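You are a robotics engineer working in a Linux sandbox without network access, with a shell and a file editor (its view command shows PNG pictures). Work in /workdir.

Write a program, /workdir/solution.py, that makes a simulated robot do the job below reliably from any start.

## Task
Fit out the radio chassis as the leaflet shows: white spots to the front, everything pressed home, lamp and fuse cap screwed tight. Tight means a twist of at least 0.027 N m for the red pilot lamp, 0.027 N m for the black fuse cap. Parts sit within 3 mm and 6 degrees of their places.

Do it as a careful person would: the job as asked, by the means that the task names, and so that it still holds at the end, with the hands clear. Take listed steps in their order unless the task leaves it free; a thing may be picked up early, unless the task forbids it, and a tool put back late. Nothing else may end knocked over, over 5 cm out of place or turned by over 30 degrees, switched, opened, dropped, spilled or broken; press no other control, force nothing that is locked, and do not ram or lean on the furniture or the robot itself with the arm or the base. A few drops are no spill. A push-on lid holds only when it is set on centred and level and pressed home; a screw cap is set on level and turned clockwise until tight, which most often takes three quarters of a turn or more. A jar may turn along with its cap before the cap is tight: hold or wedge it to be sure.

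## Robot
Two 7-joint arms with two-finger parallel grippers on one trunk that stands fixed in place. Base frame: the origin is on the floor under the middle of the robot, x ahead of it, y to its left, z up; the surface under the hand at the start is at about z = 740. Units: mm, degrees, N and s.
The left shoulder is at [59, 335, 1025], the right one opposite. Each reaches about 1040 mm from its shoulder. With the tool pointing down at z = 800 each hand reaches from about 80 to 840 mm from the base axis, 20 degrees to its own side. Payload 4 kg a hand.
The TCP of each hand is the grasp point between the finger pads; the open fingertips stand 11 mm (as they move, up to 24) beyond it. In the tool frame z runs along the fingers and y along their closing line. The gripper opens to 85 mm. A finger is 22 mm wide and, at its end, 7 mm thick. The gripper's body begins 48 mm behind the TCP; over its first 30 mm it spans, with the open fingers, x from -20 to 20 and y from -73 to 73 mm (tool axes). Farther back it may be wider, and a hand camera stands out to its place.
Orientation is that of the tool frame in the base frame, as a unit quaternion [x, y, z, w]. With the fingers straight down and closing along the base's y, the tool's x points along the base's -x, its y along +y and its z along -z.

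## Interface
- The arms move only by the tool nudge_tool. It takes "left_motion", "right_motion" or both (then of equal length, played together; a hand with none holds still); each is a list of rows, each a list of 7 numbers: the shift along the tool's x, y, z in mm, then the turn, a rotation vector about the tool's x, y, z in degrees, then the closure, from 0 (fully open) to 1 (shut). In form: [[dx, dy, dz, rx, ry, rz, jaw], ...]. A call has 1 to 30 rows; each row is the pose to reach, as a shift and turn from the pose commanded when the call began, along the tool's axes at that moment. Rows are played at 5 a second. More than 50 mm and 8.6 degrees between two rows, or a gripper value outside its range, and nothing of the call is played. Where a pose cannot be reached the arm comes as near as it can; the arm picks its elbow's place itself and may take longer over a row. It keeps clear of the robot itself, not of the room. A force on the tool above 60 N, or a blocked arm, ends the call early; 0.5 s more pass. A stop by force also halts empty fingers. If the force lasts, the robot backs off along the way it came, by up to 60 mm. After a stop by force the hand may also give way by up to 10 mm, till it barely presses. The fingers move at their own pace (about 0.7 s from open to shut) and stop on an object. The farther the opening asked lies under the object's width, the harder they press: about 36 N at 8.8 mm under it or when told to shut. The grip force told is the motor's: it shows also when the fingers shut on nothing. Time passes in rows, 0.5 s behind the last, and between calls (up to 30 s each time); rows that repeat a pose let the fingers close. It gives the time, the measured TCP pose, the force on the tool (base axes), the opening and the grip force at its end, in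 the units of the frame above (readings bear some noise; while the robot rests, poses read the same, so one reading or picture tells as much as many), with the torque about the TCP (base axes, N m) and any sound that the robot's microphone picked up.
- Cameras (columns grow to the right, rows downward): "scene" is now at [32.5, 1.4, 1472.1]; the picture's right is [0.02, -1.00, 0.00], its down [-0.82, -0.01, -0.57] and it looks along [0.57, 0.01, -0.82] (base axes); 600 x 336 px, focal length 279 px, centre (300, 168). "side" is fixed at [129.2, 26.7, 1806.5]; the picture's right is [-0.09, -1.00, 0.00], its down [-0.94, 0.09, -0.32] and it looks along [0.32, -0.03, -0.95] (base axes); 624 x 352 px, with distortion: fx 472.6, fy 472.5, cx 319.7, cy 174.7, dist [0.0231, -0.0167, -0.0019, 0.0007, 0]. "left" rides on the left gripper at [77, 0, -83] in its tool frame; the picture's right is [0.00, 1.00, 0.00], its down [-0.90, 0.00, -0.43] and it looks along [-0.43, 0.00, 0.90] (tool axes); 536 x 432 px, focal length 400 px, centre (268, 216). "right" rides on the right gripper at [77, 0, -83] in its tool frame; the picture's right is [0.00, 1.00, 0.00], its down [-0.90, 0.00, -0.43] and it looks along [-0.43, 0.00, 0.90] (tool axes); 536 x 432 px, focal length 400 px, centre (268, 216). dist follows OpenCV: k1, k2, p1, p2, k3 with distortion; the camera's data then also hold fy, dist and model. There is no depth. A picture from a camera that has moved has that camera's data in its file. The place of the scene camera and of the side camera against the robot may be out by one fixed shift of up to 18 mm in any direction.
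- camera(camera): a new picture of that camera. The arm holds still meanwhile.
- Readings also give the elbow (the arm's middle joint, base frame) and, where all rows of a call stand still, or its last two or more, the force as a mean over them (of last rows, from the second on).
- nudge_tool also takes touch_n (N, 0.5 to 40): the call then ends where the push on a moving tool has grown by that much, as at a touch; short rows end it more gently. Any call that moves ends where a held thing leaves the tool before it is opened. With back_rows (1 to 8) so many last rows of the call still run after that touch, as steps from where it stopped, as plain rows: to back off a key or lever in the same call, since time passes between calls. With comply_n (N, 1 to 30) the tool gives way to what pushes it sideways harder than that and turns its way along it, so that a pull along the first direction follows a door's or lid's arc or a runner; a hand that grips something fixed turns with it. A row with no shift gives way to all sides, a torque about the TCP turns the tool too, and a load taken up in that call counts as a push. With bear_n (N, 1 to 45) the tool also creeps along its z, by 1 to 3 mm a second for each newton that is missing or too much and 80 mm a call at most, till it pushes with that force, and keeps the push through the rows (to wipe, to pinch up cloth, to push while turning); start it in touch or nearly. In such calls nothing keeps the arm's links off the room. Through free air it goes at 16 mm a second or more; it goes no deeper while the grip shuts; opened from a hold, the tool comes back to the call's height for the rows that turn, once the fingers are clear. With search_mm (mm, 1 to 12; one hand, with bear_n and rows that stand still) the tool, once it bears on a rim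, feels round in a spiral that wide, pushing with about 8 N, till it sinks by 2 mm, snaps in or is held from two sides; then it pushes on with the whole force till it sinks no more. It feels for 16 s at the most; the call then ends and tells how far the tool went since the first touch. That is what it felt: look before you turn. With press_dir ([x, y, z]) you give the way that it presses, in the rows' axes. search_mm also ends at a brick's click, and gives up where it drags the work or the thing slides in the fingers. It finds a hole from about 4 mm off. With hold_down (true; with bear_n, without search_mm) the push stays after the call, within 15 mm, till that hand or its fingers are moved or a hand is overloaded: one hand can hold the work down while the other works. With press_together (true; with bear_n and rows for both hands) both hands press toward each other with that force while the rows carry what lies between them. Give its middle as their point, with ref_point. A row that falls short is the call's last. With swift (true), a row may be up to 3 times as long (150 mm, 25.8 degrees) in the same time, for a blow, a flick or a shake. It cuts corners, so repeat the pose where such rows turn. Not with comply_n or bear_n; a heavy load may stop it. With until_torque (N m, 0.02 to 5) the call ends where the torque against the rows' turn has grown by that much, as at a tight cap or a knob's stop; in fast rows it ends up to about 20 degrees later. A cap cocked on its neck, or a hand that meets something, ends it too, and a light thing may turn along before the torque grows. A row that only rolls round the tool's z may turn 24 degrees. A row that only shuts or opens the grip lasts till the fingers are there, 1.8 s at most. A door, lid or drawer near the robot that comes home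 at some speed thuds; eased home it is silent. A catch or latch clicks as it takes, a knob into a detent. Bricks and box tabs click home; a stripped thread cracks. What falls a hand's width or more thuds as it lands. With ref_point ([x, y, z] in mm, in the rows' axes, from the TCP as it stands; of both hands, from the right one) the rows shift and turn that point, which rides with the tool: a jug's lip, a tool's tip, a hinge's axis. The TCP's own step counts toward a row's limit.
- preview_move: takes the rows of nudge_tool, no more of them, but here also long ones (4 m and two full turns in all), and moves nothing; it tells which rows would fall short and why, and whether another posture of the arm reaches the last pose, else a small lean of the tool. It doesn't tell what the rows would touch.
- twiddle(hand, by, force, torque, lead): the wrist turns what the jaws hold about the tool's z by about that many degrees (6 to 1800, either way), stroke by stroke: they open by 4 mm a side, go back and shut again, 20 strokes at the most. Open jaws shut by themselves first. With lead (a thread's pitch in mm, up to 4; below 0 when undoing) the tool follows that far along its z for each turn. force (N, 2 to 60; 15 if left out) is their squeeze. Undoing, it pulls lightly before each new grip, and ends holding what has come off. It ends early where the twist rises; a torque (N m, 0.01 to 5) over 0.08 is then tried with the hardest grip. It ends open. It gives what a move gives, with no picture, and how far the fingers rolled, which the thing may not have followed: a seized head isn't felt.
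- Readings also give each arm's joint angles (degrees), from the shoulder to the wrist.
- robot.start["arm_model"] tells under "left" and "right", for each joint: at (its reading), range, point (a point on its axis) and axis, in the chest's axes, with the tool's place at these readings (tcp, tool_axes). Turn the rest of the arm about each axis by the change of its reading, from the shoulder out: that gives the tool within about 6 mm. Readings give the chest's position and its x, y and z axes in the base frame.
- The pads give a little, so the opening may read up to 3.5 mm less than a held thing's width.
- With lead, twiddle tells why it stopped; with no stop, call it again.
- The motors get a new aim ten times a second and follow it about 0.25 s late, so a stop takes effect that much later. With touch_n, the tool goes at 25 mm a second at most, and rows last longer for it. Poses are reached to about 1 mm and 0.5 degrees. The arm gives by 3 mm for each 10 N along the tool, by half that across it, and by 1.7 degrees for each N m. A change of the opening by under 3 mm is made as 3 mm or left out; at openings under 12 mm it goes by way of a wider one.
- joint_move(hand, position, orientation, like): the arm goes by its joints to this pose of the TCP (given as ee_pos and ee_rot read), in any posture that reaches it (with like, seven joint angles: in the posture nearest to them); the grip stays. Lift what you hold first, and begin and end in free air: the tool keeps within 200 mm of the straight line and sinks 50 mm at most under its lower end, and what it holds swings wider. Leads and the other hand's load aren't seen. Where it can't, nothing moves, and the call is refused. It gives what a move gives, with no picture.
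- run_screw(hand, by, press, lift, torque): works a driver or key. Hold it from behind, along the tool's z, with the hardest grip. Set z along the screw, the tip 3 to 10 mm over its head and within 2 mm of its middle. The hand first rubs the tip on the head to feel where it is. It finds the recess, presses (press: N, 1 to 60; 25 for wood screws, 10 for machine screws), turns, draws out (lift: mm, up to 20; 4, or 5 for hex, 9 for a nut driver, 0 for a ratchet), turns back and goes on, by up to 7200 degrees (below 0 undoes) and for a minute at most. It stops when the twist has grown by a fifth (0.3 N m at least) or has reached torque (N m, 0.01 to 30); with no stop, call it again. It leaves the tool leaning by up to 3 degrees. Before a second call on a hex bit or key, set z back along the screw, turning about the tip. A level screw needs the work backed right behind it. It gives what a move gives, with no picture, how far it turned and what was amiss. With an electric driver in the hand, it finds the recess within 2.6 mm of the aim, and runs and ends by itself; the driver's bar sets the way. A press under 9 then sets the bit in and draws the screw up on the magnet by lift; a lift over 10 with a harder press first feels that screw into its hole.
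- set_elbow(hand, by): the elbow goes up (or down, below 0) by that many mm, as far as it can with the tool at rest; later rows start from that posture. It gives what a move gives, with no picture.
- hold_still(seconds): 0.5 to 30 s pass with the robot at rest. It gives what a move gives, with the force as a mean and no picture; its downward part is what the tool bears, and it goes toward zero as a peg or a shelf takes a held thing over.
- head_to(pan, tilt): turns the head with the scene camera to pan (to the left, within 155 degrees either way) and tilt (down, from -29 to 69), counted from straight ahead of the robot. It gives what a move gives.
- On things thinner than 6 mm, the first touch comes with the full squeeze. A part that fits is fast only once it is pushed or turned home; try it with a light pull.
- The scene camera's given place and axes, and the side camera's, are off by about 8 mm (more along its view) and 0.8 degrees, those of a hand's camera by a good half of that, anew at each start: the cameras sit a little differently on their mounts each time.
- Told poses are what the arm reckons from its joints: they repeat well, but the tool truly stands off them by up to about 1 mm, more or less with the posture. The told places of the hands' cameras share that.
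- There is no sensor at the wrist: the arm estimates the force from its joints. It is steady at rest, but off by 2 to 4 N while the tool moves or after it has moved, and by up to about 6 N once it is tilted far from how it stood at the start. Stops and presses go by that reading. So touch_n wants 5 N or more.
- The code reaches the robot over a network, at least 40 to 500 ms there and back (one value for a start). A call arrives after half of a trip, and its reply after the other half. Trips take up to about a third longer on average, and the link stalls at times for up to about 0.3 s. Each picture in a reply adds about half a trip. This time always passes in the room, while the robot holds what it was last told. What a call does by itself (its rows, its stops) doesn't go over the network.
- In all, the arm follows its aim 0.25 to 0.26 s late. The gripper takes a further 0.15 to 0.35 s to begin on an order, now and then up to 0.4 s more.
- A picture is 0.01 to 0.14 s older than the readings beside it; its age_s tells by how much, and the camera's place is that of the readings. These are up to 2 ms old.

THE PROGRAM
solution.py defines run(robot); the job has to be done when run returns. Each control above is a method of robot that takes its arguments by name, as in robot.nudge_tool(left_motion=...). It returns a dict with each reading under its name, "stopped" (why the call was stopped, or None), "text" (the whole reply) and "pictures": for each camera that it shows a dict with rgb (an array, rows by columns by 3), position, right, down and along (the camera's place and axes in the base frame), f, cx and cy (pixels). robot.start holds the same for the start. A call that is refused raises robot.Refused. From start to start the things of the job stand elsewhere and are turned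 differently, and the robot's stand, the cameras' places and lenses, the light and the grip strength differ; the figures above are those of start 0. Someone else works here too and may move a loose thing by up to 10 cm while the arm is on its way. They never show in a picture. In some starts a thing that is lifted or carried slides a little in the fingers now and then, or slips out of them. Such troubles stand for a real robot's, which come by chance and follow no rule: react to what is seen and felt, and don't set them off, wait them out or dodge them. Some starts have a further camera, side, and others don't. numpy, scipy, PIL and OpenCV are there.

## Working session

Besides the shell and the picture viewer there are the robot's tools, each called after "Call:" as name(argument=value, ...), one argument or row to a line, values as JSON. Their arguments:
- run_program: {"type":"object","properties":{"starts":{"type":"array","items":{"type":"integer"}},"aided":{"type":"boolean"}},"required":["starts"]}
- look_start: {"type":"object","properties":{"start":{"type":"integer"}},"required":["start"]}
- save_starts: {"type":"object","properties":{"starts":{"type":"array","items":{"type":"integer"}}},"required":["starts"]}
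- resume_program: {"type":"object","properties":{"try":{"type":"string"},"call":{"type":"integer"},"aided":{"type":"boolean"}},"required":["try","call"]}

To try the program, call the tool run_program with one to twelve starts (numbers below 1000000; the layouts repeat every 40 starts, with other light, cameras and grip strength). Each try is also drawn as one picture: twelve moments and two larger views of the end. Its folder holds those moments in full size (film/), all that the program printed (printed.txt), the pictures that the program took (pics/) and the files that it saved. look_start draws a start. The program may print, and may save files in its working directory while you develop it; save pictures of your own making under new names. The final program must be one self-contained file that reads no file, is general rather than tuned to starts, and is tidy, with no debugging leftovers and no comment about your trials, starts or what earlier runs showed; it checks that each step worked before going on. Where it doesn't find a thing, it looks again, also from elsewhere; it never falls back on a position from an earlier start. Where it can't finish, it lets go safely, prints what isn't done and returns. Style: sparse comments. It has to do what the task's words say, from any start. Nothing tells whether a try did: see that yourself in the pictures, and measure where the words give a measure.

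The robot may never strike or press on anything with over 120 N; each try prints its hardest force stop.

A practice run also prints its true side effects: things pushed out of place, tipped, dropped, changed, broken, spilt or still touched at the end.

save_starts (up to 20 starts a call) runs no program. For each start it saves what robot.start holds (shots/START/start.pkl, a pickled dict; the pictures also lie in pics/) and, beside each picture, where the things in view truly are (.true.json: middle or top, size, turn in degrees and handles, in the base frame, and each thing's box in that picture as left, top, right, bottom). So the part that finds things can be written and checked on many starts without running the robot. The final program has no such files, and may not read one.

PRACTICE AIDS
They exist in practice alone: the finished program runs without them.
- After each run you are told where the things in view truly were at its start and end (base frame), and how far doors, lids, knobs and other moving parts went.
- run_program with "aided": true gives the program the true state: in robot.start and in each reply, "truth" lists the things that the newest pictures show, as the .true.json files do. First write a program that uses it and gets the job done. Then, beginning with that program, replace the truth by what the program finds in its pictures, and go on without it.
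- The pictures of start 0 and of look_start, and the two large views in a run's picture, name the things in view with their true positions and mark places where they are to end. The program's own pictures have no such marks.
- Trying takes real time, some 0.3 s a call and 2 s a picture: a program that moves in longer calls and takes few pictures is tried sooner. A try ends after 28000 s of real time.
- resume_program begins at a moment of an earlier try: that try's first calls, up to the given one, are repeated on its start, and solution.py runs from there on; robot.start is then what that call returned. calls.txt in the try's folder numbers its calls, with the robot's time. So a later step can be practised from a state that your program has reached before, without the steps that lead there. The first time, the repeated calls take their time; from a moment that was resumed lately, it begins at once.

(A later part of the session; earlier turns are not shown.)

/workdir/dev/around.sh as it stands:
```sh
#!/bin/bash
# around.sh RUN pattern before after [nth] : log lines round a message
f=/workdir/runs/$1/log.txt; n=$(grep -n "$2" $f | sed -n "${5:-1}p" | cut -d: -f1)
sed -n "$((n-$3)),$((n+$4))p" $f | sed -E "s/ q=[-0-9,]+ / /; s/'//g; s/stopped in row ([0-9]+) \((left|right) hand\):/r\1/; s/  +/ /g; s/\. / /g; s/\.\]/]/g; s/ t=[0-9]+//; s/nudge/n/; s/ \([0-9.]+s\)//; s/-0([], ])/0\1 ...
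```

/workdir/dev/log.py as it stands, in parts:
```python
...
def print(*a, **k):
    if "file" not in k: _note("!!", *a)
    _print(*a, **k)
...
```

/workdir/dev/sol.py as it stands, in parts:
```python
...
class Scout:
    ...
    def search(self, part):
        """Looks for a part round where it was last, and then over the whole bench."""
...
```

Call:
run_program(
  starts=[206,214,227,218,200,201,202,203,205,208,210,211],
  aided=true,
)

```text
start 206: the program ran to its end; ended at 1571 s after 725 calls; force stops 0; side effects: none; picture: runs/018_start206/film.png
truly, at the start (base frame, mm): radio chassis middle [635.0, -14.0, 793.0], turned -101.0 degrees; black fuse cap middle [526.0, -356.0, 762.0], turned -103.0 degrees; red pilot lamp middle [544.0, -278.0, 764.0], turned -103.0 degrees; tuning knob middle [457.0, -298.0, 768.0], turned -103.0 degrees; small radio knob middle [476.0, -220.0, 768.0], turned -103.0 degrees; small radio knob middle [439.0, -376.0, 768.0], turned -103.0 degrees; black crystal holder middle [565.0, 296.0, 768.0], turned -101.0 degrees; orange capacitor middle [641.0, 219.0, 782.0], turned -101.0 degrees; green plug-in coil middle [665.0, 337.0, 778.0], turned -101.0 degrees; yellow plug-in coil middle [499.0, 198.0, 754.0], turned 64.0 degrees; blue plug-in coil middle [578.0, 495.0, 754.0], turned 79.0 degrees; screening can middle [641.0, -260.0, 791.0], turned -103.0 degrees; screening can middle [623.0, -338.0, 791.0], turned -103.0 degrees; screening can middle [604.0, -415.0, 791.0], turned -103.0 degrees; red radio valve middle [833.0, 364.0, 756.0], turned -177.0 degrees; gold radio valve middle [496.0, 314.0, 756.0], turned -175.0 degrees
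truly, at the end (base frame, mm): radio chassis middle [634.0, -14.0, 793.0], turned -101.0 degrees; black fuse cap middle [595.0, -147.0, 809.0], turned -85.0 degrees; red pilot lamp middle [557.0, -56.0, 812.0], turned -10.0 degrees; tuning knob middle [592.0, 119.0, 807.0], turned -73.0 degrees; small radio knob middle [580.0, 58.0, 807.0], turned -84.0 degrees; small radio knob middle [569.0, 3.0, 807.0], turned -63.0 degrees; black crystal holder middle [546.0, -117.0, 803.0], turned -101.0 degrees; orange capacitor middle [611.0, -99.0, 818.0], turned -101.0 degrees; green plug-in coil middle [659.0, 105.0, 813.0], turned -101.0 degrees; yellow plug-in coil middle [644.0, 35.0, 813.0], turned -101.0 degrees; blue plug-in coil middle [630.0, -36.0, 813.0], turned -101.0 degrees; screening can middle [659.0, 105.0, 826.0], turned -120.0 degrees; screening can middle [644.0, 35.0, 826.0], turned -77.0 degrees; screening can middle [630.0, -36.0, 826.0], turned -66.0 degrees; red radio valve middle [724.0, 98.0, 829.0], turned -101.0 degrees; gold radio valve middle [712.0, 38.0, 829.0], turned -101.0 degrees
All parts are fitted.
real 2220 cpu 133 pics 162

start 214: the program ran to its end; ended at 1051 s after 475 calls; force stops 0; side effects: none; picture: runs/018_start214/film.png
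truly, at the start (base frame, mm): radio chassis middle [665.0, -23.0, 793.0], turned -103.0 degrees; black fuse cap middle [545.0, -372.0, 762.0], turned -103.0 degrees; red pilot lamp middle [562.0, -294.0, 764.0], turned -103.0 degrees; tuning knob middle [476.0, -315.0, 768.0], turned -103.0 degrees; small radio knob middle [493.0, -237.0, 768.0], turned -103.0 degrees; small radio knob middle [458.0, -393.0, 768.0], turned -103.0 degrees; black crystal holder middle [670.0, 447.0, 750.0], turned -111.0 degrees; orange capacitor middle [663.0, 203.0, 782.0], turned -103.0 degrees; green plug-in coil middle [691.0, 320.0, 778.0], turned -103.0 degrees; yellow plug-in coil middle [677.0, 262.0, 778.0], turned -103.0 degrees; blue plug-in coil middle [704.0, 378.0, 778.0], turned -103.0 degrees; screening can middle [659.0, -275.0, 791.0], turned -103.0 degrees; screening can middle [641.0, -353.0, 791.0], turned -103.0 degrees; screening can middle [624.0, -431.0, 791.0], turned -103.0 degrees; red radio valve middle [870.0, 247.0, 756.0], turned -33.0 degrees; gold radio valve middle [792.0, 357.0, 793.0], turned -103.0 degrees
truly, at the end (base frame, mm): radio chassis middle [665.0, -23.0, 793.0], turned -103.0 degrees; red pilot lamp middle [586.0, -62.0, 812.0], turned -11.0 degrees; tuning knob middle [626.0, 111.0, 807.0], turned 20.0 degrees; small radio knob middle [612.0, 51.0, 807.0], turned -76.0 degrees; small radio knob middle [600.0, -4.0, 807.0], turned -58.0 degrees; black crystal holder middle [574.0, -123.0, 804.0], turned 77.0 degrees; orange capacitor middle [639.0, -107.0, 818.0], turned -103.0 degrees; green plug-in coil middle [693.0, 96.0, 813.0], turned -103.0 degrees; yellow plug-in coil middle [676.0, 26.0, 813.0], turned -103.0 degrees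; blue plug-in coil middle [660.0, -44.0, 813.0], turned -103.0 degrees; screening can middle [676.0, 26.0, 826.0], turned -89.0 degrees; screening can middle [693.0, 96.0, 826.0], turned -78.0 degrees; screening can middle [660.0, -44.0, 826.0], turned -61.0 degrees; red radio valve middle [758.0, 87.0, 829.0], turned -103.0 degrees; gold radio valve middle [744.0, 28.0, 829.0], turned -103.0 degrees; grey radio valve middle [731.0, -32.0, 834.0], turned -103.0 degrees
All parts are fitted.
real 1643 cpu 31 pics 84

start 227: the program ran to its end; ended at 1418 s after 708 calls; force stops 0; side effects: none; picture: runs/018_start227/film.png
truly, at the start (base frame, mm): radio chassis middle [465.0, 5.0, 793.0], turned -89.0 degrees; black fuse cap middle [424.0, -349.0, 762.0], turned -93.0 degrees; red pilot lamp middle [428.0, -270.0, 764.0], turned -93.0 degrees; tuning knob middle [346.0, -306.0, 768.0], turned -93.0 degrees; small radio knob middle [350.0, -226.0, 768.0], turned -93.0 degrees; small radio knob middle [343.0, -386.0, 768.0], turned -93.0 degrees; black crystal holder middle [258.0, 282.0, 750.0], turned 14.0 degrees; orange capacitor middle [422.0, 234.0, 782.0], turned -89.0 degrees; green plug-in coil middle [498.0, 573.0, 754.0], turned -118.0 degrees; yellow plug-in coil middle [421.0, 294.0, 778.0], turned -89.0 degrees; blue plug-in coil middle [430.0, 479.0, 754.0], turned 41.0 degrees; screening can middle [520.0, -234.0, 791.0], turned -93.0 degrees; screening can middle [516.0, -314.0, 791.0], turned -93.0 degrees; screening can middle [513.0, -394.0, 791.0], turned -93.0 degrees; red radio valve middle [594.0, 397.0, 756.0], turned 2.0 degrees; gold radio valve middle [252.0, 373.0, 756.0], turned -175.0 degrees
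truly, at the end (base frame, mm): radio chassis middle [464.0, 5.0, 793.0], turned -89.0 degrees; black fuse cap middle [454.0, -134.0, 809.0], turned -57.0 degrees; red pilot lamp middle [397.0, -52.0, 812.0], turned 12.0 degrees; tuning knob middle [395.0, 126.0, 807.0], turned -38.0 degrees; small radio knob middle [396.0, 64.0, 807.0], turned -58.0 degrees; small radio knob middle [396.0, 8.0, 807.0], turned -45.0 degrees; black crystal holder middle [400.0, -114.0, 804.0], turned -89.0 degrees; orange capacitor middle [459.0, -84.0, 818.0], turned -89.0 degrees; green plug-in coil middle [463.0, 126.0, 813.0], turned -89.0 degrees; yellow plug-in coil middle [464.0, 54.0, 813.0], turned -89.0 degrees; blue plug-in coil middle [465.0, -18.0, 813.0], turned -89.0 degrees; screening can middle [463.0, 126.0, 826.0], turned -62.0 degrees; screening can middle [464.0, 55.0, 826.0], turned -53.0 degrees; screening can middle [465.0, -17.0, 826.0], turned -46.0 degrees; red radio valve middle [529.0, 133.0, 829.0], turned -89.0 degrees; gold radio valve middle [530.0, 72.0, 829.0], turned -89.0 degrees
clear valve: it did not go all the way down
grey valve: it is not where it was
grey valve: it is nowhere to be seen
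grey valve: it is nowhere to be seen
grey valve: it is nowhere to be seen
Stopping: a step of the leaflet could not be finished.
Not done: grey valve.
real 1876 cpu 52 pics 170

start 218: the program ran to its end; ended at 1166 s after 530 calls; force stops 0; side effects: none; picture: runs/018_start218/film.png
truly, at the start (base frame, mm): radio chassis middle [484.0, -159.0, 793.0], turned -97.0 degrees; black fuse cap middle [394.0, -513.0, 762.0], turned -96.0 degrees; red pilot lamp middle [402.0, -433.0, 764.0], turned -96.0 degrees; tuning knob middle [318.0, -465.0, 768.0], turned -96.0 degrees; small radio knob middle [326.0, -385.0, 768.0], turned -96.0 degrees; small radio knob middle [311.0, -545.0, 768.0], turned -96.0 degrees; black crystal holder middle [327.0, 221.0, 750.0], turned 134.0 degrees; orange capacitor middle [471.0, 74.0, 782.0], turned -97.0 degrees; green plug-in coil middle [485.0, 193.0, 778.0], turned -97.0 degrees; yellow plug-in coil middle [527.0, 318.0, 754.0], turned 62.0 degrees; blue plug-in coil middle [407.0, 341.0, 754.0], turned 77.0 degrees; screening can middle [495.0, -402.0, 791.0], turned -96.0 degrees; screening can middle [488.0, -482.0, 791.0], turned -96.0 degrees; screening can middle [480.0, -561.0, 791.0], turned -96.0 degrees; red radio valve middle [567.0, 123.0, 793.0], turned -97.0 degrees; gold radio valve middle [581.0, 243.0, 793.0], turned -97.0 degrees
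truly, at the end (base frame, mm): radio chassis middle [484.0, -159.0, 793.0], turned -97.0 degrees; black fuse cap middle [456.0, -295.0, 809.0], turned -68.0 degrees; red pilot lamp middle [410.0, -207.0, 812.0], turned -135.0 degrees; tuning knob middle [431.0, -30.0, 807.0], turned -29.0 degrees; small radio knob middle [424.0, -92.0, 807.0], turned -53.0 degrees; small radio knob middle [417.0, -147.0, 807.0], turned -30.0 degrees; black crystal holder middle [405.0, -268.0, 804.0], turned -97.0 degrees; orange capacitor middle [468.0, -246.0, 818.0], turned -97.0 degrees; green plug-in coil middle [498.0, -38.0, 813.0], turned -97.0 degrees; yellow plug-in coil middle [490.0, -109.0, 813.0], turned -97.0 degrees; blue plug-in coil middle [482.0, -181.0, 813.0], turned -97.0 degrees; screening can middle [490.0, -109.0, 826.0], turned -58.0 degrees; screening can middle [498.0, -38.0, 826.0], turned -43.0 degrees; screening can middle [482.0, -181.0, 826.0], turned -48.0 degrees; red radio valve middle [565.0, -39.0, 829.0], turned -97.0 degrees; gold radio valve middle [558.0, -100.0, 829.0], turned -97.0 degrees
All parts are fitted.
real 1654 cpu 33 pics 97

start 200: the program ran to its end; ended at 1156 s after 575 calls; force stops 0; side effects: none; picture: runs/018_start200/film.png
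truly, at the start (base frame, mm): radio chassis middle [526.0, -46.0, 793.0], turned -91.0 degrees; black fuse cap middle [479.0, -396.0, 762.0], turned -92.0 degrees; red pilot lamp middle [482.0, -316.0, 764.0], turned -92.0 degrees; tuning knob middle [401.0, -353.0, 768.0], turned -92.0 degrees; small radio knob middle [404.0, -273.0, 768.0], turned -92.0 degrees; small radio knob middle [398.0, -433.0, 768.0], turned -92.0 degrees; black crystal holder middle [519.0, 166.0, 768.0], turned -1.0 degrees; orange capacitor middle [581.0, 254.0, 782.0], turned -1.0 degrees; green plug-in coil middle [461.0, 257.0, 778.0], turned -1.0 degrees; yellow plug-in coil middle [635.0, 237.0, 754.0], turned -170.0 degrees; blue plug-in coil middle [349.0, 273.0, 754.0], turned 3.0 degrees; screening can middle [574.0, -280.0, 791.0], turned -92.0 degrees; screening can middle [571.0, -360.0, 791.0], turned -92.0 degrees; screening can middle [568.0, -440.0, 791.0], turned -92.0 degrees; red radio valve middle [523.0, 346.0, 793.0], turned -1.0 degrees; gold radio valve middle [551.0, 421.0, 756.0], turned 101.0 degrees
truly, at the end (base frame, mm): radio chassis middle [526.0, -46.0, 793.0], turned -91.0 degrees; black fuse cap middle [510.0, -184.0, 809.0], turned -64.0 degrees; red pilot lamp middle [456.0, -100.0, 812.0], turned -139.0 degrees; tuning knob middle [461.0, 78.0, 807.0], turned -42.0 degrees; small radio knob middle [459.0, 16.0, 807.0], turned -68.0 degrees; small radio knob middle [458.0, -40.0, 807.0], turned -42.0 degrees; black crystal holder middle [457.0, -162.0, 804.0], turned -91.0 degrees; orange capacitor middle [517.0, -134.0, 818.0], turned -91.0 degrees; green plug-in coil middle [529.0, 76.0, 813.0], turned -91.0 degrees; yellow plug-in coil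 middle [527.0, 4.0, 813.0], turned -91.0 degrees; blue plug-in coil middle [525.0, -68.0, 813.0], turned -91.0 degrees; screening can middle [527.0, 4.0, 826.0], turned -75.0 degrees; screening can middle [529.0, 76.0, 826.0], turned -52.0 degrees; screening can middle [525.0, -68.0, 826.0], turned -44.0 degrees; red radio valve middle [595.0, 80.0, 829.0], turned -91.0 degrees; gold radio valve middle [593.0, 19.0, 829.0], turned -91.0 degrees
gold valve: it did not go all the way down
All parts are fitted.
real 1727 cpu 49 pics 103

start 201: the program ran to its end; ended at 1223 s after 570 calls; force stops 0; side effects: none; picture: runs/018_start201/film.png
truly, at the start (base frame, mm): radio chassis middle [470.0, 7.0, 793.0], turned -95.0 degrees; black fuse cap middle [392.0, -354.0, 762.0], turned -98.0 degrees; red pilot lamp middle [404.0, -275.0, 764.0], turned -98.0 degrees; tuning knob middle [319.0, -302.0, 768.0], turned -98.0 degrees; small radio knob middle [331.0, -223.0, 768.0], turned -98.0 degrees; small radio knob middle [307.0, -382.0, 768.0], turned -98.0 degrees; black crystal holder middle [476.0, 520.0, 750.0], turned 41.0 degrees; orange capacitor middle [451.0, 279.0, 782.0], turned -106.0 degrees; green plug-in coil middle [485.0, 394.0, 778.0], turned -106.0 degrees; yellow plug-in coil middle [468.0, 337.0, 778.0], turned -106.0 degrees; blue plug-in coil middle [310.0, 472.0, 754.0], turned -93.0 degrees; screening can middle [499.0, -248.0, 791.0], turned -98.0 degrees; screening can middle [487.0, -328.0, 791.0], turned -98.0 degrees; screening can middle [475.0, -407.0, 791.0], turned -98.0 degrees; red radio valve middle [342.0, 197.0, 756.0], turned 92.0 degrees; gold radio valve middle [588.0, 426.0, 793.0], turned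 -106.0 degrees
truly, at the end (base frame, mm): radio chassis middle [470.0, 7.0, 793.0], turned -95.0 degrees; black fuse cap middle [446.0, -129.0, 809.0], turned -66.0 degrees; red pilot lamp middle [397.0, -43.0, 812.0], turned 17.0 degrees; tuning knob middle [413.0, 135.0, 807.0], turned -48.0 degrees; small radio knob middle [407.0, 73.0, 807.0], turned -73.0 degrees; small radio knob middle [402.0, 17.0, 807.0], turned -51.0 degrees; black crystal holder middle [394.0, -105.0, 804.0], turned -95.0 degrees; orange capacitor middle [456.0, -80.0, 818.0], turned -95.0 degrees; green plug-in coil middle [481.0, 129.0, 813.0], turned -95.0 degrees; yellow plug-in coil middle [474.0, 57.0, 813.0], turned -95.0 degrees; blue plug-in coil middle [468.0, -15.0, 813.0], turned -95.0 degrees; screening can middle [474.0, 57.0, 826.0], turned -65.0 degrees; screening can middle [481.0, 129.0, 826.0], turned -53.0 degrees; screening can middle [468.0, -15.0, 826.0], turned -46.0 degrees; red radio valve middle [547.0, 129.0, 829.0], turned -95.0 degrees; gold radio valve middle [541.0, 68.0, 829.0], turned -95.0 degrees
All parts are fitted.
real 1809 cpu 64 pics 110

start 202: the program ran to its end; ended at 1191 s after 513 calls; force stops 0; side effects: none; picture: runs/018_start202/film.png
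truly, at the start (base frame, mm): radio chassis middle [529.0, -34.0, 793.0], turned 2.0 degrees; black fuse cap middle [569.0, -358.0, 762.0], turned -84.0 degrees; red pilot lamp middle [561.0, -279.0, 764.0], turned -84.0 degrees; tuning knob middle [485.0, -326.0, 768.0], turned -84.0 degrees; small radio knob middle [477.0, -247.0, 768.0], turned -84.0 degrees; small radio knob middle [494.0, -406.0, 768.0], turned -84.0 degrees; black crystal holder middle [321.0, 149.0, 750.0], turned 45.0 degrees; orange capacitor middle [507.0, 167.0, 755.0], turned -83.0 degrees; green plug-in coil middle [440.0, 340.0, 778.0], turned -79.0 degrees; yellow plug-in coil middle [451.0, 281.0, 778.0], turned -79.0 degrees; blue plug-in coil middle [429.0, 399.0, 778.0], turned -79.0 degrees; screening can middle [646.0, -230.0, 791.0], turned -84.0 degrees; screening can middle [655.0, -309.0, 791.0], turned -84.0 degrees; screening can middle [663.0, -389.0, 791.0], turned -84.0 degrees; red radio valve middle [647.0, 197.0, 756.0], turned -142.0 degrees; gold radio valve middle [515.0, 514.0, 756.0], turned 111.0 degrees
truly, at the end (base frame, mm): radio chassis middle [529.0, -34.0, 793.0], turned 2.0 degrees; black fuse cap middle [668.0, -42.0, 809.0], turned -58.0 degrees; red pilot lamp middle [587.0, -100.0, 812.0], turned -31.0 degrees; tuning knob middle [409.0, -106.0, 807.0], turned -46.0 degrees; small radio knob middle [471.0, -104.0, 807.0], turned -90.0 degrees; small radio knob middle [527.0, -102.0, 807.0], turned -44.0 degrees; black crystal holder middle [649.0, -96.0, 804.0], turned 2.0 degrees; orange capacitor middle [617.0, -37.0, 818.0], turned 2.0 degrees; green plug-in coil middle [407.0, -38.0, 813.0], turned 2.0 degrees; yellow plug-in coil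 middle [479.0, -36.0, 813.0], turned 2.0 degrees; blue plug-in coil middle [551.0, -33.0, 813.0], turned 2.0 degrees; screening can middle [479.0, -36.0, 826.0], turned -59.0 degrees; screening can middle [407.0, -38.0, 826.0], turned -46.0 degrees; screening can middle [551.0, -33.0, 826.0], turned -44.0 degrees; red radio valve middle [399.0, 28.0, 829.0], turned 2.0 degrees; gold radio valve middle [460.0, 30.0, 829.0], turned 2.0 degrees
volume knob: the fingers did not close on it
All parts are fitted.
real 1709 cpu 31 pics 94

start 203: the program ran to its end; ended at 1418 s after 634 calls; force stops 0; side effects: none; picture: runs/018_start203/film.png
truly, at the start (base frame, mm): radio chassis middle [552.0, 3.0, 793.0], turned -81.0 degrees; black fuse cap middle [574.0, -368.0, 762.0], turned -73.0 degrees; red pilot lamp middle [551.0, -291.0, 764.0], turned -73.0 degrees; tuning knob middle [486.0, -353.0, 768.0], turned -73.0 degrees; small radio knob middle [463.0, -276.0, 768.0], turned -73.0 degrees; small radio knob middle [509.0, -429.0, 768.0], turned -73.0 degrees; black crystal holder middle [309.0, 348.0, 756.0], turned -81.0 degrees; orange capacitor middle [477.0, 224.0, 782.0], turned -81.0 degrees; green plug-in coil middle [459.0, 343.0, 778.0], turned -81.0 degrees; yellow plug-in coil middle [309.0, 244.0, 754.0], turned 177.0 degrees; blue plug-in coil middle [402.0, 469.0, 754.0], turned -123.0 degrees; screening can middle [626.0, -227.0, 791.0], turned -73.0 degrees; screening can middle [649.0, -303.0, 791.0], turned -73.0 degrees; screening can middle [672.0, -380.0, 791.0], turned -73.0 degrees; red radio valve middle [557.0, 298.0, 793.0], turned -81.0 degrees; gold radio valve middle [502.0, 506.0, 756.0], turned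 -175.0 degrees
truly, at the end (base frame, mm): radio chassis middle [552.0, 3.0, 793.0], turned -81.0 degrees; black fuse cap middle [561.0, -135.0, 809.0], turned -47.0 degrees; red pilot lamp middle [493.0, -63.0, 812.0], turned 22.0 degrees; tuning knob middle [466.0, 113.0, 807.0], turned -22.0 degrees; small radio knob middle [475.0, 52.0, 807.0], turned -41.0 degrees; small radio knob middle [484.0, -3.0, 807.0], turned -23.0 degrees; black crystal holder middle [504.0, -123.0, 804.0], turned 99.0 degrees; orange capacitor middle [559.0, -85.0, 818.0], turned -81.0 degrees; green plug-in coil middle [533.0, 124.0, 813.0], turned -81.0 degrees; blue plug-in coil middle [555.0, -19.0, 813.0], turned -81.0 degrees; screening can middle [533.0, 124.0, 826.0], turned -45.0 degrees; screening can middle [544.0, 53.0, 826.0], turned -36.0 degrees; screening can middle [555.0, -19.0, 826.0], turned -43.0 degrees; red radio valve middle [597.0, 140.0, 829.0], turned -81.0 degrees; gold radio valve middle [607.0, 80.0, 829.0], turned -81.0 degrees; grey radio valve middle [616.0, 20.0, 834.0], turned -81.0 degrees
clear valve: it did not go all the way down
All parts are fitted.
real 1987 cpu 41 pics 113

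start 205: the program ran to its end; ended at 1515 s after 659 calls; force stops 0; side effects: none; picture: runs/018_start205/film.png
truly, at the start (base frame, mm): radio chassis middle [533.0, -1.0, 793.0], turned -90.0 degrees; black fuse cap middle [485.0, -361.0, 762.0], turned -90.0 degrees; red pilot lamp middle [485.0, -281.0, 764.0], turned -90.0 degrees; tuning knob middle [405.0, -321.0, 768.0], turned -90.0 degrees; small radio knob middle [404.0, -241.0, 768.0], turned -90.0 degrees; small radio knob middle [406.0, -401.0, 768.0], turned -90.0 degrees; black crystal holder middle [509.0, 457.0, 756.0], turned -180.0 degrees; orange capacitor middle [493.0, 229.0, 782.0], turned -90.0 degrees; green plug-in coil middle [333.0, 289.0, 754.0], turned -5.0 degrees; yellow plug-in coil middle [357.0, 474.0, 754.0], turned -102.0 degrees; blue plug-in coil middle [493.0, 409.0, 778.0], turned -90.0 degrees; screening can middle [574.0, -240.0, 791.0], turned -90.0 degrees; screening can middle [575.0, -320.0, 791.0], turned -90.0 degrees; screening can middle [576.0, -400.0, 791.0], turned -90.0 degrees; red radio valve middle [583.0, 289.0, 793.0], turned -90.0 degrees; gold radio valve middle [672.0, 488.0, 756.0], turned 125.0 degrees
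truly, at the end (base frame, mm): radio chassis middle [533.0, -1.0, 793.0], turned -90.0 degrees; black fuse cap middle [520.0, -139.0, 809.0], turned -60.0 degrees; red pilot lamp middle [465.0, -57.0, 812.0], turned 8.0 degrees; tuning knob middle [465.0, 121.0, 807.0], turned -36.0 degrees; small radio knob middle [465.0, 59.0, 807.0], turned -58.0 degrees; small radio knob middle [465.0, 3.0, 807.0], turned -43.0 degrees; black crystal holder middle [466.0, -119.0, 804.0], turned -90.0 degrees; orange capacitor middle [526.0, -89.0, 818.0], turned -90.0 degrees; green plug-in coil middle [533.0, 121.0, 813.0], turned -90.0 degrees; yellow plug-in coil middle [533.0, 49.0, 813.0], turned -90.0 degrees; blue plug-in coil middle [533.0, -23.0, 813.0], turned -90.0 degrees; screening can middle [533.0, -23.0, 826.0], turned -72.0 degrees; screening can middle [533.0, 121.0, 826.0], turned -48.0 degrees; screening can middle [533.0, 49.0, 826.0], turned -48.0 degrees; red radio valve middle [599.0, 127.0, 829.0], turned -90.0 degrees; gold radio valve middle [599.0, 66.0, 829.0], turned -90.0 degrees
crystal: it is not in its socket
crystal: it is not where it was
gold valve: it did not go all the way down
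All parts are fitted.
real 2069 cpu 50 pics 128

start 208: the program ran to its end; ended at 1370 s after 641 calls; force stops 0; side effects: none; picture: runs/018_start208/film.png
truly, at the start (base frame, mm): radio chassis middle [613.0, -73.0, 793.0], turned -85.0 degrees; black fuse cap middle [616.0, -449.0, 762.0], turned -75.0 degrees; red pilot lamp middle [594.0, -372.0, 764.0], turned -75.0 degrees; tuning knob middle [528.0, -431.0, 768.0], turned -75.0 degrees; small radio knob middle [507.0, -354.0, 768.0], turned -75.0 degrees; small radio knob middle [549.0, -509.0, 768.0], turned -75.0 degrees; black crystal holder middle [742.0, 209.0, 750.0], turned 27.0 degrees; orange capacitor middle [553.0, 153.0, 782.0], turned -85.0 degrees; green plug-in coil middle [384.0, 275.0, 754.0], turned 169.0 degrees; yellow plug-in coil middle [733.0, 267.0, 754.0], turned 80.0 degrees; blue plug-in coil middle [391.0, 208.0, 754.0], turned -8.0 degrees; screening can middle [671.0, -309.0, 791.0], turned -75.0 degrees; screening can middle [692.0, -386.0, 791.0], turned -75.0 degrees; screening can middle [713.0, -464.0, 791.0], turned -75.0 degrees; red radio valve middle [739.0, 353.0, 756.0], turned 4.0 degrees; gold radio valve middle [627.0, 340.0, 793.0], turned -85.0 degrees
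truly, at the end (base frame, mm): radio chassis middle [613.0, -73.0, 793.0], turned -85.0 degrees; black fuse cap middle [613.0, -211.0, 809.0], turned -55.0 degrees; red pilot lamp middle [550.0, -134.0, 812.0], turned 29.0 degrees; tuning knob middle [535.0, 43.0, 807.0], turned -32.0 degrees; small radio knob middle [540.0, -19.0, 807.0], turned -44.0 degrees; small radio knob middle [545.0, -75.0, 807.0], turned -31.0 degrees; black crystal holder middle [558.0, -196.0, 804.0], turned -85.0 degrees; orange capacitor middle [615.0, -161.0, 818.0], turned -85.0 degrees; green plug-in coil middle [603.0, 49.0, 813.0], turned -85.0 degrees; yellow plug-in coil middle [609.0, -23.0, 813.0], turned -85.0 degrees; blue plug-in coil middle [615.0, -95.0, 813.0], turned -85.0 degrees; screening can middle [603.0, 49.0, 826.0], turned -44.0 degrees; screening can middle [609.0, -23.0, 826.0], turned -48.0 degrees; screening can middle [615.0, -95.0, 826.0], turned -46.0 degrees; red radio valve middle [667.0, 61.0, 829.0], turned -85.0 degrees; gold radio valve middle [673.0, 0.0, 829.0], turned -85.0 degrees
red valve: it did not go all the way down
All parts are fitted.
real 1943 cpu 48 pics 116

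start 210: the program ran to its end; ended at 294 s after 107 calls; force stops 0; side effects: none; picture: runs/018_start210/film.png
truly, at the start (base frame, mm): radio chassis middle [623.0, -50.0, 793.0], turned -85.0 degrees; black fuse cap middle [607.0, -402.0, 762.0], turned -85.0 degrees; red pilot lamp middle [600.0, -323.0, 764.0], turned -85.0 degrees; tuning knob middle [524.0, -369.0, 768.0], turned -85.0 degrees; small radio knob middle [517.0, -290.0, 768.0], turned -85.0 degrees; small radio knob middle [530.0, -449.0, 768.0], turned -85.0 degrees; black crystal holder middle [643.0, 341.0, 768.0], turned -75.0 degrees; orange capacitor middle [566.0, 156.0, 782.0], turned -85.0 degrees; green plug-in coil middle [489.0, 399.0, 754.0], turned -112.0 degrees; yellow plug-in coil middle [403.0, 212.0, 754.0], turned -172.0 degrees; blue plug-in coil middle [688.0, 414.0, 754.0], turned -171.0 degrees; screening can middle [686.0, -275.0, 791.0], turned -85.0 degrees; screening can middle [693.0, -355.0, 791.0], turned -85.0 degrees; screening can middle [700.0, -435.0, 791.0], turned -85.0 degrees; red radio valve middle [651.0, 223.0, 793.0], turned -85.0 degrees; gold radio valve middle [756.0, 227.0, 756.0], turned -165.0 degrees
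truly, at the end (base frame, mm): radio chassis middle [623.0, -51.0, 793.0], turned -85.0 degrees; black fuse cap middle [607.0, -402.0, 762.0], turned -85.0 degrees; red pilot lamp middle [560.0, -112.0, 812.0], turned 11.0 degrees; tuning knob middle [524.0, -369.0, 768.0], turned -85.0 degrees; small radio knob middle [517.0, -290.0, 768.0], turned -85.0 degrees; small radio knob middle [530.0, -449.0, 768.0], turned -85.0 degrees; black crystal holder middle [643.0, 341.0, 768.0], turned -75.0 degrees; orange capacitor middle [566.0, 156.0, 782.0], turned -85.0 degrees; green plug-in coil middle [489.0, 399.0, 754.0], turned -112.0 degrees; yellow plug-in coil middle [403.0, 212.0, 754.0], turned -172.0 degrees; blue plug-in coil middle [688.0, 414.0, 754.0], turned -171.0 degrees; screening can middle [686.0, -275.0, 791.0], turned -85.0 degrees; screening can middle [693.0, -355.0, 791.0], turned -85.0 degrees; screening can middle [700.0, -435.0, 791.0], turned -85.0 degrees; red radio valve middle [651.0, 223.0, 793.0], turned -85.0 degrees; gold radio valve middle [756.0, 227.0, 756.0], turned -165.0 degrees
fuse cap: there is no place to look from
fuse cap: there is no place to look from
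fuse cap: there is no place to look from
fuse cap: there is no place to look from
fuse cap: there is no place to look from
fuse cap: there is no place to look from
fuse cap: there is no place to look from
fuse cap: there is no place to look from
fuse cap: there is no place to look from
Stopping: a step of the leaflet could not be finished.
Not done: fuse cap, tuning knob, volume knob, tone knob, capacitor, crystal, blue coil, yellow coil, green coil, can over the green coil, can over the yellow coil, can over the blue coil, clear valve, grey valve, gold valve, red valve.
real 322 cpu 20 pics 37

start 211: the program ran to its end; ended at 809 s after 327 calls; force stops 0; side effects: none; picture: runs/018_start211/film.png
truly, at the start (base frame, mm): radio chassis middle [458.0, -38.0, 793.0], turned 8.0 degrees; black fuse cap middle [409.0, -377.0, 762.0], turned -89.0 degrees; red pilot lamp middle [408.0, -297.0, 764.0], turned -89.0 degrees; tuning knob middle [329.0, -338.0, 768.0], turned -89.0 degrees; small radio knob middle [327.0, -258.0, 768.0], turned -89.0 degrees; small radio knob middle [330.0, -418.0, 768.0], turned -89.0 degrees; black crystal holder middle [587.0, 244.0, 750.0], turned 171.0 degrees; orange capacitor middle [277.0, 339.0, 755.0], turned 171.0 degrees; green plug-in coil middle [442.0, 339.0, 778.0], turned -93.0 degrees; yellow plug-in coil middle [439.0, 279.0, 778.0], turned -93.0 degrees; blue plug-in coil middle [513.0, 474.0, 754.0], turned 57.0 degrees; screening can middle [497.0, -256.0, 791.0], turned -89.0 degrees; screening can middle [499.0, -336.0, 791.0], turned -89.0 degrees; screening can middle [500.0, -416.0, 791.0], turned -89.0 degrees; red radio valve middle [529.0, 275.0, 793.0], turned -93.0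 degrees; gold radio valve middle [535.0, 394.0, 793.0], turned -93.0 degrees
truly, at the end (base frame, mm): radio chassis middle [458.0, -38.0, 793.0], turned 8.0 degrees; black fuse cap middle [596.0, -31.0, 809.0], turned -56.0 degrees; red pilot lamp middle [523.0, -98.0, 812.0], turned 12.0 degrees; tuning knob middle [347.0, -123.0, 807.0], turned -55.0 degrees; small radio knob middle [408.0, -114.0, 807.0], turned -67.0 degrees; small radio knob middle [463.0, -106.0, 807.0], turned -40.0 degrees; black crystal holder middle [587.0, 259.0, 750.0], turned 174.0 degrees; orange capacitor middle [545.0, -32.0, 818.0], turned 8.0 degrees; green plug-in coil middle [442.0, 339.0, 778.0], turned -93.0 degrees; yellow plug-in coil middle [439.0, 279.0, 778.0], turned -93.0 degrees; blue plug-in coil middle [513.0, 474.0, 754.0], turned 57.0 degrees; screening can middle [497.0, -256.0, 791.0], turned -89.0 degrees; screening can middle [499.0, -336.0, 791.0], turned -89.0 degrees; screening can middle [500.0, -416.0, 791.0], turned -89.0 degrees; red radio valve middle [529.0, 275.0, 793.0], turned -93.0 degrees; gold radio valve middle [535.0, 394.0, 793.0], turned -93.0 degrees
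crystal: the hand was stopped on its way down
crystal: there is no way to take it
crystal: there is no way to take it
crystal: there is no way to take it
crystal: there is no way to take it
crystal: there is no way to take it
crystal: there is no way to take it
crystal: there is no way to take it
crystal: there is no way to take it
Stopping: a step of the leaflet could not be finished.
Not done: crystal, blue coil, yellow coil, green coil, can over the green coil, can over the yellow coil, can over the blue coil, clear valve, grey valve, gold valve, red valve.
real 985 cpu 92 pics 91
```

```bash
cd /workdir && cp -r src bak/src_06 && for r in 227 200; do echo == $r; n=$(grep -n "did not go all" runs/018_start$r/log.txt | head -1 | cut -d: -f1); m=$(head -$n runs/018_start$r/log.txt | grep -n " plan " | tail -1 | cut -d: -f1); dev/around.sh 018_start$r "did not go all" $((n-m)) 12 | cut -c1-135; done
```

```text
== 227
 plan clear valve STAND left cost=227 w=39/51 tips=[0 -1 72] from [589 265 776][27 23 85] to [436 306 830][-37 47 38]
#389 l n21 p=597.8,273.7,898.1 a=16,13,-24 w=51.1 F=-3,-1,0 
#390 l n16 p=609.5,265.5,823.5 a=26,22,85 w=51.1 F=-2,-1,0 
#391 PIC70 left
 recognise clear valve n=1 merit=0.79 at=[579 347 754] lean=87 T?
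#392 l n1 p=608.9,264.6,823.7 a=27,22,85 w=51.1 F=-3,0,0 
#393 l n2 {touch_n: 9} p=588.9,264.2,777.5 a=26,22,85 w=51.1 F=-1,1,0 
#394 l n1 p=589.1,264.2,778.0 a=26,22,85 w=39.2 F=-1,0,1 
#395 l n3 p=588.9,264.5,813.2 a=27,22,85 w=39.2 F=-1,-1,-1 
#396 l n17 p=437.4,307.8,861.0 a=-38,47,39 w=39.2 F=-3,-2,-1 
#397 PIC71 left
 load clear valve foot moved [0 0 0] turned [0 0 0] T?
 board rack [-0.7 0.3] 0.1 support=0.92 n=93
#398 l n1 p=437.3,307.6,861.0 a=-38,47,39 w=39.2 F=-2,-2,-1 
#399 l n1 {touch_n: 9} p=437.2,307.8,848.2 a=-38,47,39 w=39.2 F=-2,-2,0 
#400 l n1 p=438.2,307.8,848.7 a=-38,47,39 w=39.2 F=-2,-2,0 
#401 l n16 {touch_n: 8} p=438.4,308.6,842.9 a=-38,47,39 w=39.2 F=-1,-1,0 r8 TOUCH 
#402 l n1 p=438.2,308.6,848.9 a=-38,47,39 w=39.2 F=-2,-2,-1 
#403 l n1 {touch_n: 9} p=435.1,304.8,848.1 a=-37,48,38 w=39.2 F=-1,-2,0 
#404 l n1 p=434.9,306.1,848.1 a=-37,48,38 w=39.2 F=0,-3,0 
#405 l n16 {touch_n: 8} p=435.1,306.0,842.7 a=-37,48,38 w=39.2 F=-3,-3,2 r7 TOUCH 
#406 l n1 p=435.0,305.8,848.8 a=-37,48,38 w=39.2 F=-3,-3,-1 
#407 l n1 {touch_n: 9} p=440.2,310.7,848.2 a=-38,47,39 w=39.2 F=-5,-2,-1 
#408 l n1 p=440.9,309.1,848.1 a=-37,47,39 w=39.2 F=-3,-2,0 
#409 l n16 {touch_n: 8} p=440.9,309.2,843.2 a=-37,47,39 w=39.2 F=-2,-2,0 r8 TOUCH 
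#410 l n1 p=439.7,309.1,849.3 a=-37,47,39 w=39.2 F=-2,-3,-2 
#411 l n1 {touch_n: 9} p=431.9,303.1,848.0 a=-37,47,39 w=39.2 F=-2,-1,1 
#412 l n1 p=431.9,304.6,848.2 a=-37,47,39 w=39.2 F=-3,-2,0 
#413 l n16 {touch_n: 8} p=432.3,304.5,843.0 a=-38,47,39 w=39.2 F=-3,-1,1 r7 TOUCH 
#414 l n1 p=432.3,304.3,848.6 a=-38,47,39 w=39.2 F=-3,0,-1 
#415 l n1 {touch_n: 9} p=443.4,312.4,848.5 a=-38,47,39 w=39.2 F=-3,-2,-3 
#416 l n16 {touch_n: 8} p=443.2,312.1,843.1 a=-38,47,39 w=39.2 F=-3,-2,-1 r7 TOUCH 
#417 l n1 p=443.0,312.3,849.5 a=-37,47,39 w=39.2 F=-2,0,0 
#418 l n1 {touch_n: 9} p=439.2,304.9,848.4 a=-37,47,39 w=39.2 F=-2,-2,0 
#419 l n1 p=440.3,306.5,847.3 a=-38,47,39 w=39.2 F=-1,-2,-1 
#420 l n16 {touch_n: 8} p=440.3,306.3,842.8 a=-37,47,39 w=39.2 F=-1,-2,1 r7 TOUCH 
#421 l n1 p=440.3,306.2,849.2 a=-38,47,39 w=39.2 F=-2,-1,0 
#422 l n1 {touch_n: 9} p=435.7,309.7,848.5 a=-38,48,38 w=39.2 F=0,-1,-3 
#423 l n1 p=435.8,311.0,847.3 a=-38,48,38 w=39.2 F=0,-3,-2 
#424 l n16 {touch_n: 8} p=435.9,310.9,843.3 a=-38,48,38 w=39.2 F=0,0,0 r7 TOUCH 
#425 l n1 p=436.0,310.9,849.1 a=-38,48,38 w=39.2 F=0,0,0 
#426 l n1 p=436.2,310.9,869.4 a=-37,48,38 w=39.2 F=-2,-1,-1 
!! clear valve: it did not go all the way down
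#427 l n18 p=589.6,264.7,806.8 a=27,23,85 w=38.9 F=0,-2,0 
#428 PIC72 left
 load clear valve foot moved [0 0 0] turned [0 0 0] T?
#429 l n1 {touch_n: 9} p=589.7,264.8,794.1 a=27,23,85 w=38.9 F=-2,0,-1 
#430 l n1 p=589.3,263.8,796.5 a=27,23,85 w=38.9 F=-2,0,-1 
#431 l n16 {touch_n: 8} p=589.3,264.0,779.4 a=27,23,85 w=38.9 F=-2,-1,1 r15 TOUCH 
#432 l n1 p=589.3,264.0,779.3 a=27,23,85 w=51.1 F=-2,-1,0 
#433 l n3 p=609.5,264.5,825.0 a=27,23,85 w=51.1 F=-2,0,0 
#434 l n1 p=609.5,264.6,824.8 a=27,23,85 w=61.2 F=-2,0,0 
#435 l n9 p=580.2,285.0,929.8 a=0,0,90 w=85.1 F=-1,-1,0 
#436 PIC73 left
#437 l n15 p=580.3,285.9,929.8 a=0,0,-30 w=85.1 F=-2,-2,1 
== 200
 plan gold valve STAND left cost=168 w=33/40 tips=[ 1 -5 63] from [578 426 772][-5 27 10] to [586 360 821][ -59 12 -102]
#454 l n14 p=579.0,427.3,825.6 a=-4,28,10 w=40.0 F=-1,1,-1 
#455 PIC82 left
 recognise gold valve n=1 merit=0.84 at=[506 413 754] lean=88 err=[ 1.8 0.4 -0.2] tilt=88/89 yaw=100/101.0
#456 l n1 p=579.4,427.6,824.9 a=-5,28,10 w=40.0 F=0,1,-1 
#457 l n2 {touch_n: 9} p=579.7,427.2,774.9 a=-5,28,10 w=40.0 F=0,0,1 
#458 l n1 p=579.8,427.3,775.0 a=-5,28,10 w=31.9 F=1,0,2 
#459 l n3 p=579.0,427.7,810.5 a=-5,28,10 w=31.9 F=1,0,-3 
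#460 l n21 p=586.1,362.0,852.2 a=-59,12,-101 w=31.9 F=2,1,-2 
#461 PIC83 left
 load gold valve foot moved [0 0 0] turned [0 0 0] err=[0.7 0.2 2.9] tilt=0/1 yaw=-20/33.0
 board rack [-0.2 0 ] 0.04 support=0.93 n=193
#462 l n1 p=585.7,362.3,851.7 a=-59,12,-101 w=31.9 F=3,1,-2 
#463 l n1 {touch_n: 9} p=585.8,362.1,839.5 a=-59,12,-101 w=31.9 F=2,0,-2 
#464 l n1 p=585.7,363.2,839.7 a=-59,12,-101 w=31.9 F=2,0,-3 
#465 l n16 {touch_n: 8} p=586.6,363.6,836.5 a=-59,12,-101 w=31.9 F=2,-1,-2 r7 TOUCH 
#466 l n1 p=586.2,363.5,842.0 a=-59,12,-101 w=31.9 F=2,0,-4 
#467 l n1 {touch_n: 9} p=585.9,366.4,839.5 a=-59,12,-101 w=31.9 F=2,-1,-2 
#468 l n1 p=587.2,366.1,839.8 a=-59,12,-101 w=31.9 F=1,0,-2 
#469 l n16 {touch_n: 8} p=586.9,366.1,836.8 a=-59,12,-101 w=31.9 F=2,-1,-1 r7 TOUCH 
#470 l n1 p=586.8,366.0,842.1 a=-59,12,-101 w=31.9 F=2,0,-4 
#471 l n1 {touch_n: 9} p=585.1,359.1,839.9 a=-59,12,-101 w=31.9 F=2,1,-3 
#472 l n1 p=585.2,359.4,839.8 a=-59,12,-101 w=31.9 F=2,1,-4 
#473 l n16 {touch_n: 8} p=585.3,359.7,836.8 a=-59,12,-101 w=31.9 F=3,1,-2 r6 TOUCH 
#474 l n1 p=584.8,359.8,842.8 a=-58,12,-101 w=31.9 F=2,0,-4 
#475 l n1 {touch_n: 9} p=587.5,369.3,839.6 a=-59,12,-101 w=31.9 F=2,-2,-2 
#476 l n1 p=587.4,369.4,839.7 a=-59,12,-101 w=31.9 F=2,-2,-2 
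#477 l n16 {touch_n: 8} p=587.4,370.0,836.9 a=-59,12,-101 w=31.9 F=2,-1,-2 r7 TOUCH 
#478 l n1 p=587.2,369.9,841.8 a=-59,12,-101 w=31.9 F=2,-1,-3 
#479 l n1 {touch_n: 9} p=583.9,356.1,839.8 a=-59,12,-101 w=31.9 F=2,1,-4 
#480 l n1 p=585.4,356.2,839.7 a=-59,12,-101 w=31.9 F=2,0,-4 
#481 l n16 {touch_n: 8} p=585.2,356.4,837.0 a=-59,12,-101 w=31.9 F=3,0,-3 r6 TOUCH 
#482 l n1 p=584.8,356.0,843.1 a=-58,12,-101 w=31.9 F=2,0,-4 
#483 l n1 {touch_n: 9} p=583.3,363.3,839.8 a=-59,12,-101 w=31.9 F=2,-1,-4 
#484 l n16 {touch_n: 8} p=583.2,363.0,836.7 a=-59,12,-101 w=31.9 F=2,-1,-2 r6 TOUCH 
#485 l n1 p=583.2,363.0,842.9 a=-58,12,-101 w=31.9 F=3,-1,-4 
#486 l n1 {touch_n: 9} p=588.9,362.2,840.0 a=-59,12,-101 w=31.9 F=1,0,-3 
#487 l n16 {touch_n: 8} p=588.9,362.3,836.8 a=-59,12,-101 w=31.9 F=2,0,-1 r6 TOUCH 
#488 l n1 p=588.5,361.2,842.4 a=-59,12,-101 w=31.9 F=3,0,-3 
#489 l n1 p=588.1,362.1,862.9 a=-59,12,-101 w=31.9 F=2,0,-5 
!! gold valve: it did not go all the way down
#490 l n21 p=579.5,425.3,877.5 a=-5,28,11 w=31.9 F=0,1,0 
#491 l n2 p=579.0,425.3,804.6 a=-5,28,11 w=31.9 F=0,1,0 
#492 PIC84 left
 load gold valve foot moved [0 0 0] turned [0 0 0] err=[1.7 0.5 0.5] tilt=88/89 yaw=100/102.0
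#493 l n1 {touch_n: 9} p=578.6,425.2,792.6 a=-5,28,11 w=31.9 F=0,0,-1 
#494 l n1 p=580.4,426.5,792.5 a=-5,28,11 w=31.9 F=0,0,-1 
#495 l n16 {touch_n: 8} p=580.3,426.3,774.8 a=-5,28,11 w=31.9 F=1,0,0 r16 TOUCH 
#496 l n1 p=580.3,426.2,774.7 a=-5,28,11 w=39.7 F=1,0,0 
#497 l n3 p=580.0,426.4,825.2 a=-5,28,10 w=39.7 F=0,1,-3 
#498 l n1 p=580.0,426.3,825.2 a=-5,28,10 w=49.6 F=0,1,-3 
#499 l n13 p=558.9,422.1,930.1 a=0,0,75 w=85.3 F=0,0,0 
#500 PIC85 left
```

```bash
cd /workdir && cat > dev/stands.py <<'EOF'
import glob,re,sys
for d in sorted(sum([glob.glob(f'/workdir/runs/{a}*') for a in sys.argv[1:]],[])):
    L=open(d+'/log.txt').read().split('\n'); out=[]
    for i,l in enumerate(L):
        if ' plan ' in l and 'STAND' in l:
            j=next((k for k in range(i+1,len(L)) if ' plan ' in L[k] or '!!' in L[k]),len(L)-1); seg=L[i:j+1]
            if not any(' load ' in s for s in seg): continue
            n=sum("'touch_n': 8" in s for s in seg); sp=sum('search_mm' in s for s in seg)
            pic=[re.search(r'PIC(\d+)',seg[k-1]).group(1) for k,s in enumerate(seg) if ' load ' in s][0]
            out.append(f"{l.split()[1][:4]}:{n}{'s'*sp}{'!' if '!!' in seg[-1] else ''}"+(f'(p{pic})' if n>1 or sp else ''))
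    print(d[-3:],' '.join(out))
EOF
python3 dev/stands.py 015 017 018; cat dev/held.py
```

```text
124 capa:1 blue:1 gold:1s!(p74) gold:1
129 capa:1 crys:1 blue:1 gree:1 grey:1 gold:1
133 blue:1 yell:1 gree:1 clea:1 red:1
142 
153 capa:1 crys:1 gree:1 gold:1s(p89)
156 capa:1! crys:1
166 blue:1 yell:1 clea:1
167 crys:1 blue:1 yell:1 gold:1
172 crys:1 gold:1 red:1
174 
176 capa:1 yell:1 clea:1s(p71) grey:1 gold:1s(p91) red:1
182 crys:1 crys:1 yell:1 gree:1s(p88) grey:1
183 capa:1 blue:1 red:1s(p90)
184 capa:1 crys:1 blue:1 gree:1 gold:1 red:1s!(p116) red:1s(p125)
187 crys:1 blue:1 gree:1 grey:1s!(p85) grey:1! gold:1s(p109) red:1
190 blue:1 yell:1 clea:1s(p72)
196 capa:1 crys:1 blue:1 clea:1 clea:1 red:1
199 crys:1 clea:1 grey:1s!(p85) grey:1 red:1
200 blue:1 yell:1 grey:1 gold:7!(p83) gold:1
201 crys:1 blue:1 red:1
202 capa:1 crys:1 clea:1 gold:1 red:3(p86)
203 crys:1 blue:1 yell:1 clea:7!(p72) clea:3(p80) grey:1 gold:1
205 crys:1 crys:1 yell:1 gree:1 gold:1
206 blue:1 yell:1 gold:1 red:1 clea:1
208 crys:1 blue:1 yell:1 gree:1 grey:1 red:7!(p100) red:1
210 
211 capa:1
214 crys:1 red:1
218 crys:1 blue:1 yell:1 clea:1
227 crys:1 blue:1 gree:1 clea:7!(p71) gold:3(p114) red:1
"""held.py RUN:PIC ... : the believed outline of the held part"""
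from lib import *
I=[]
for a in sys.argv[1:]:
    run,i=a.split(':'); r=rec(run,int(i)); v=view(r); b,P=scene(r); p=P[r['load']]
    im=np.clip(v.rgb[...,::-1]*1.25,0,255).astype(np.uint8).copy()
    for u in v.project(edge_pts(p.shape,p.pose,v)): cv2.circle(im,tuple(int(x) for x in u.round()),0,(0,255,0),2)
    im=np.ascontiguousarray(im[::-1,::-1][:, 118:418]); cv2.putText(im,a[-8:],(2,12),0,.4,(0,255,255),1); I.append(im)
mont(I,min(4,len(I)),'/workdir/pics/m.png',1)
```

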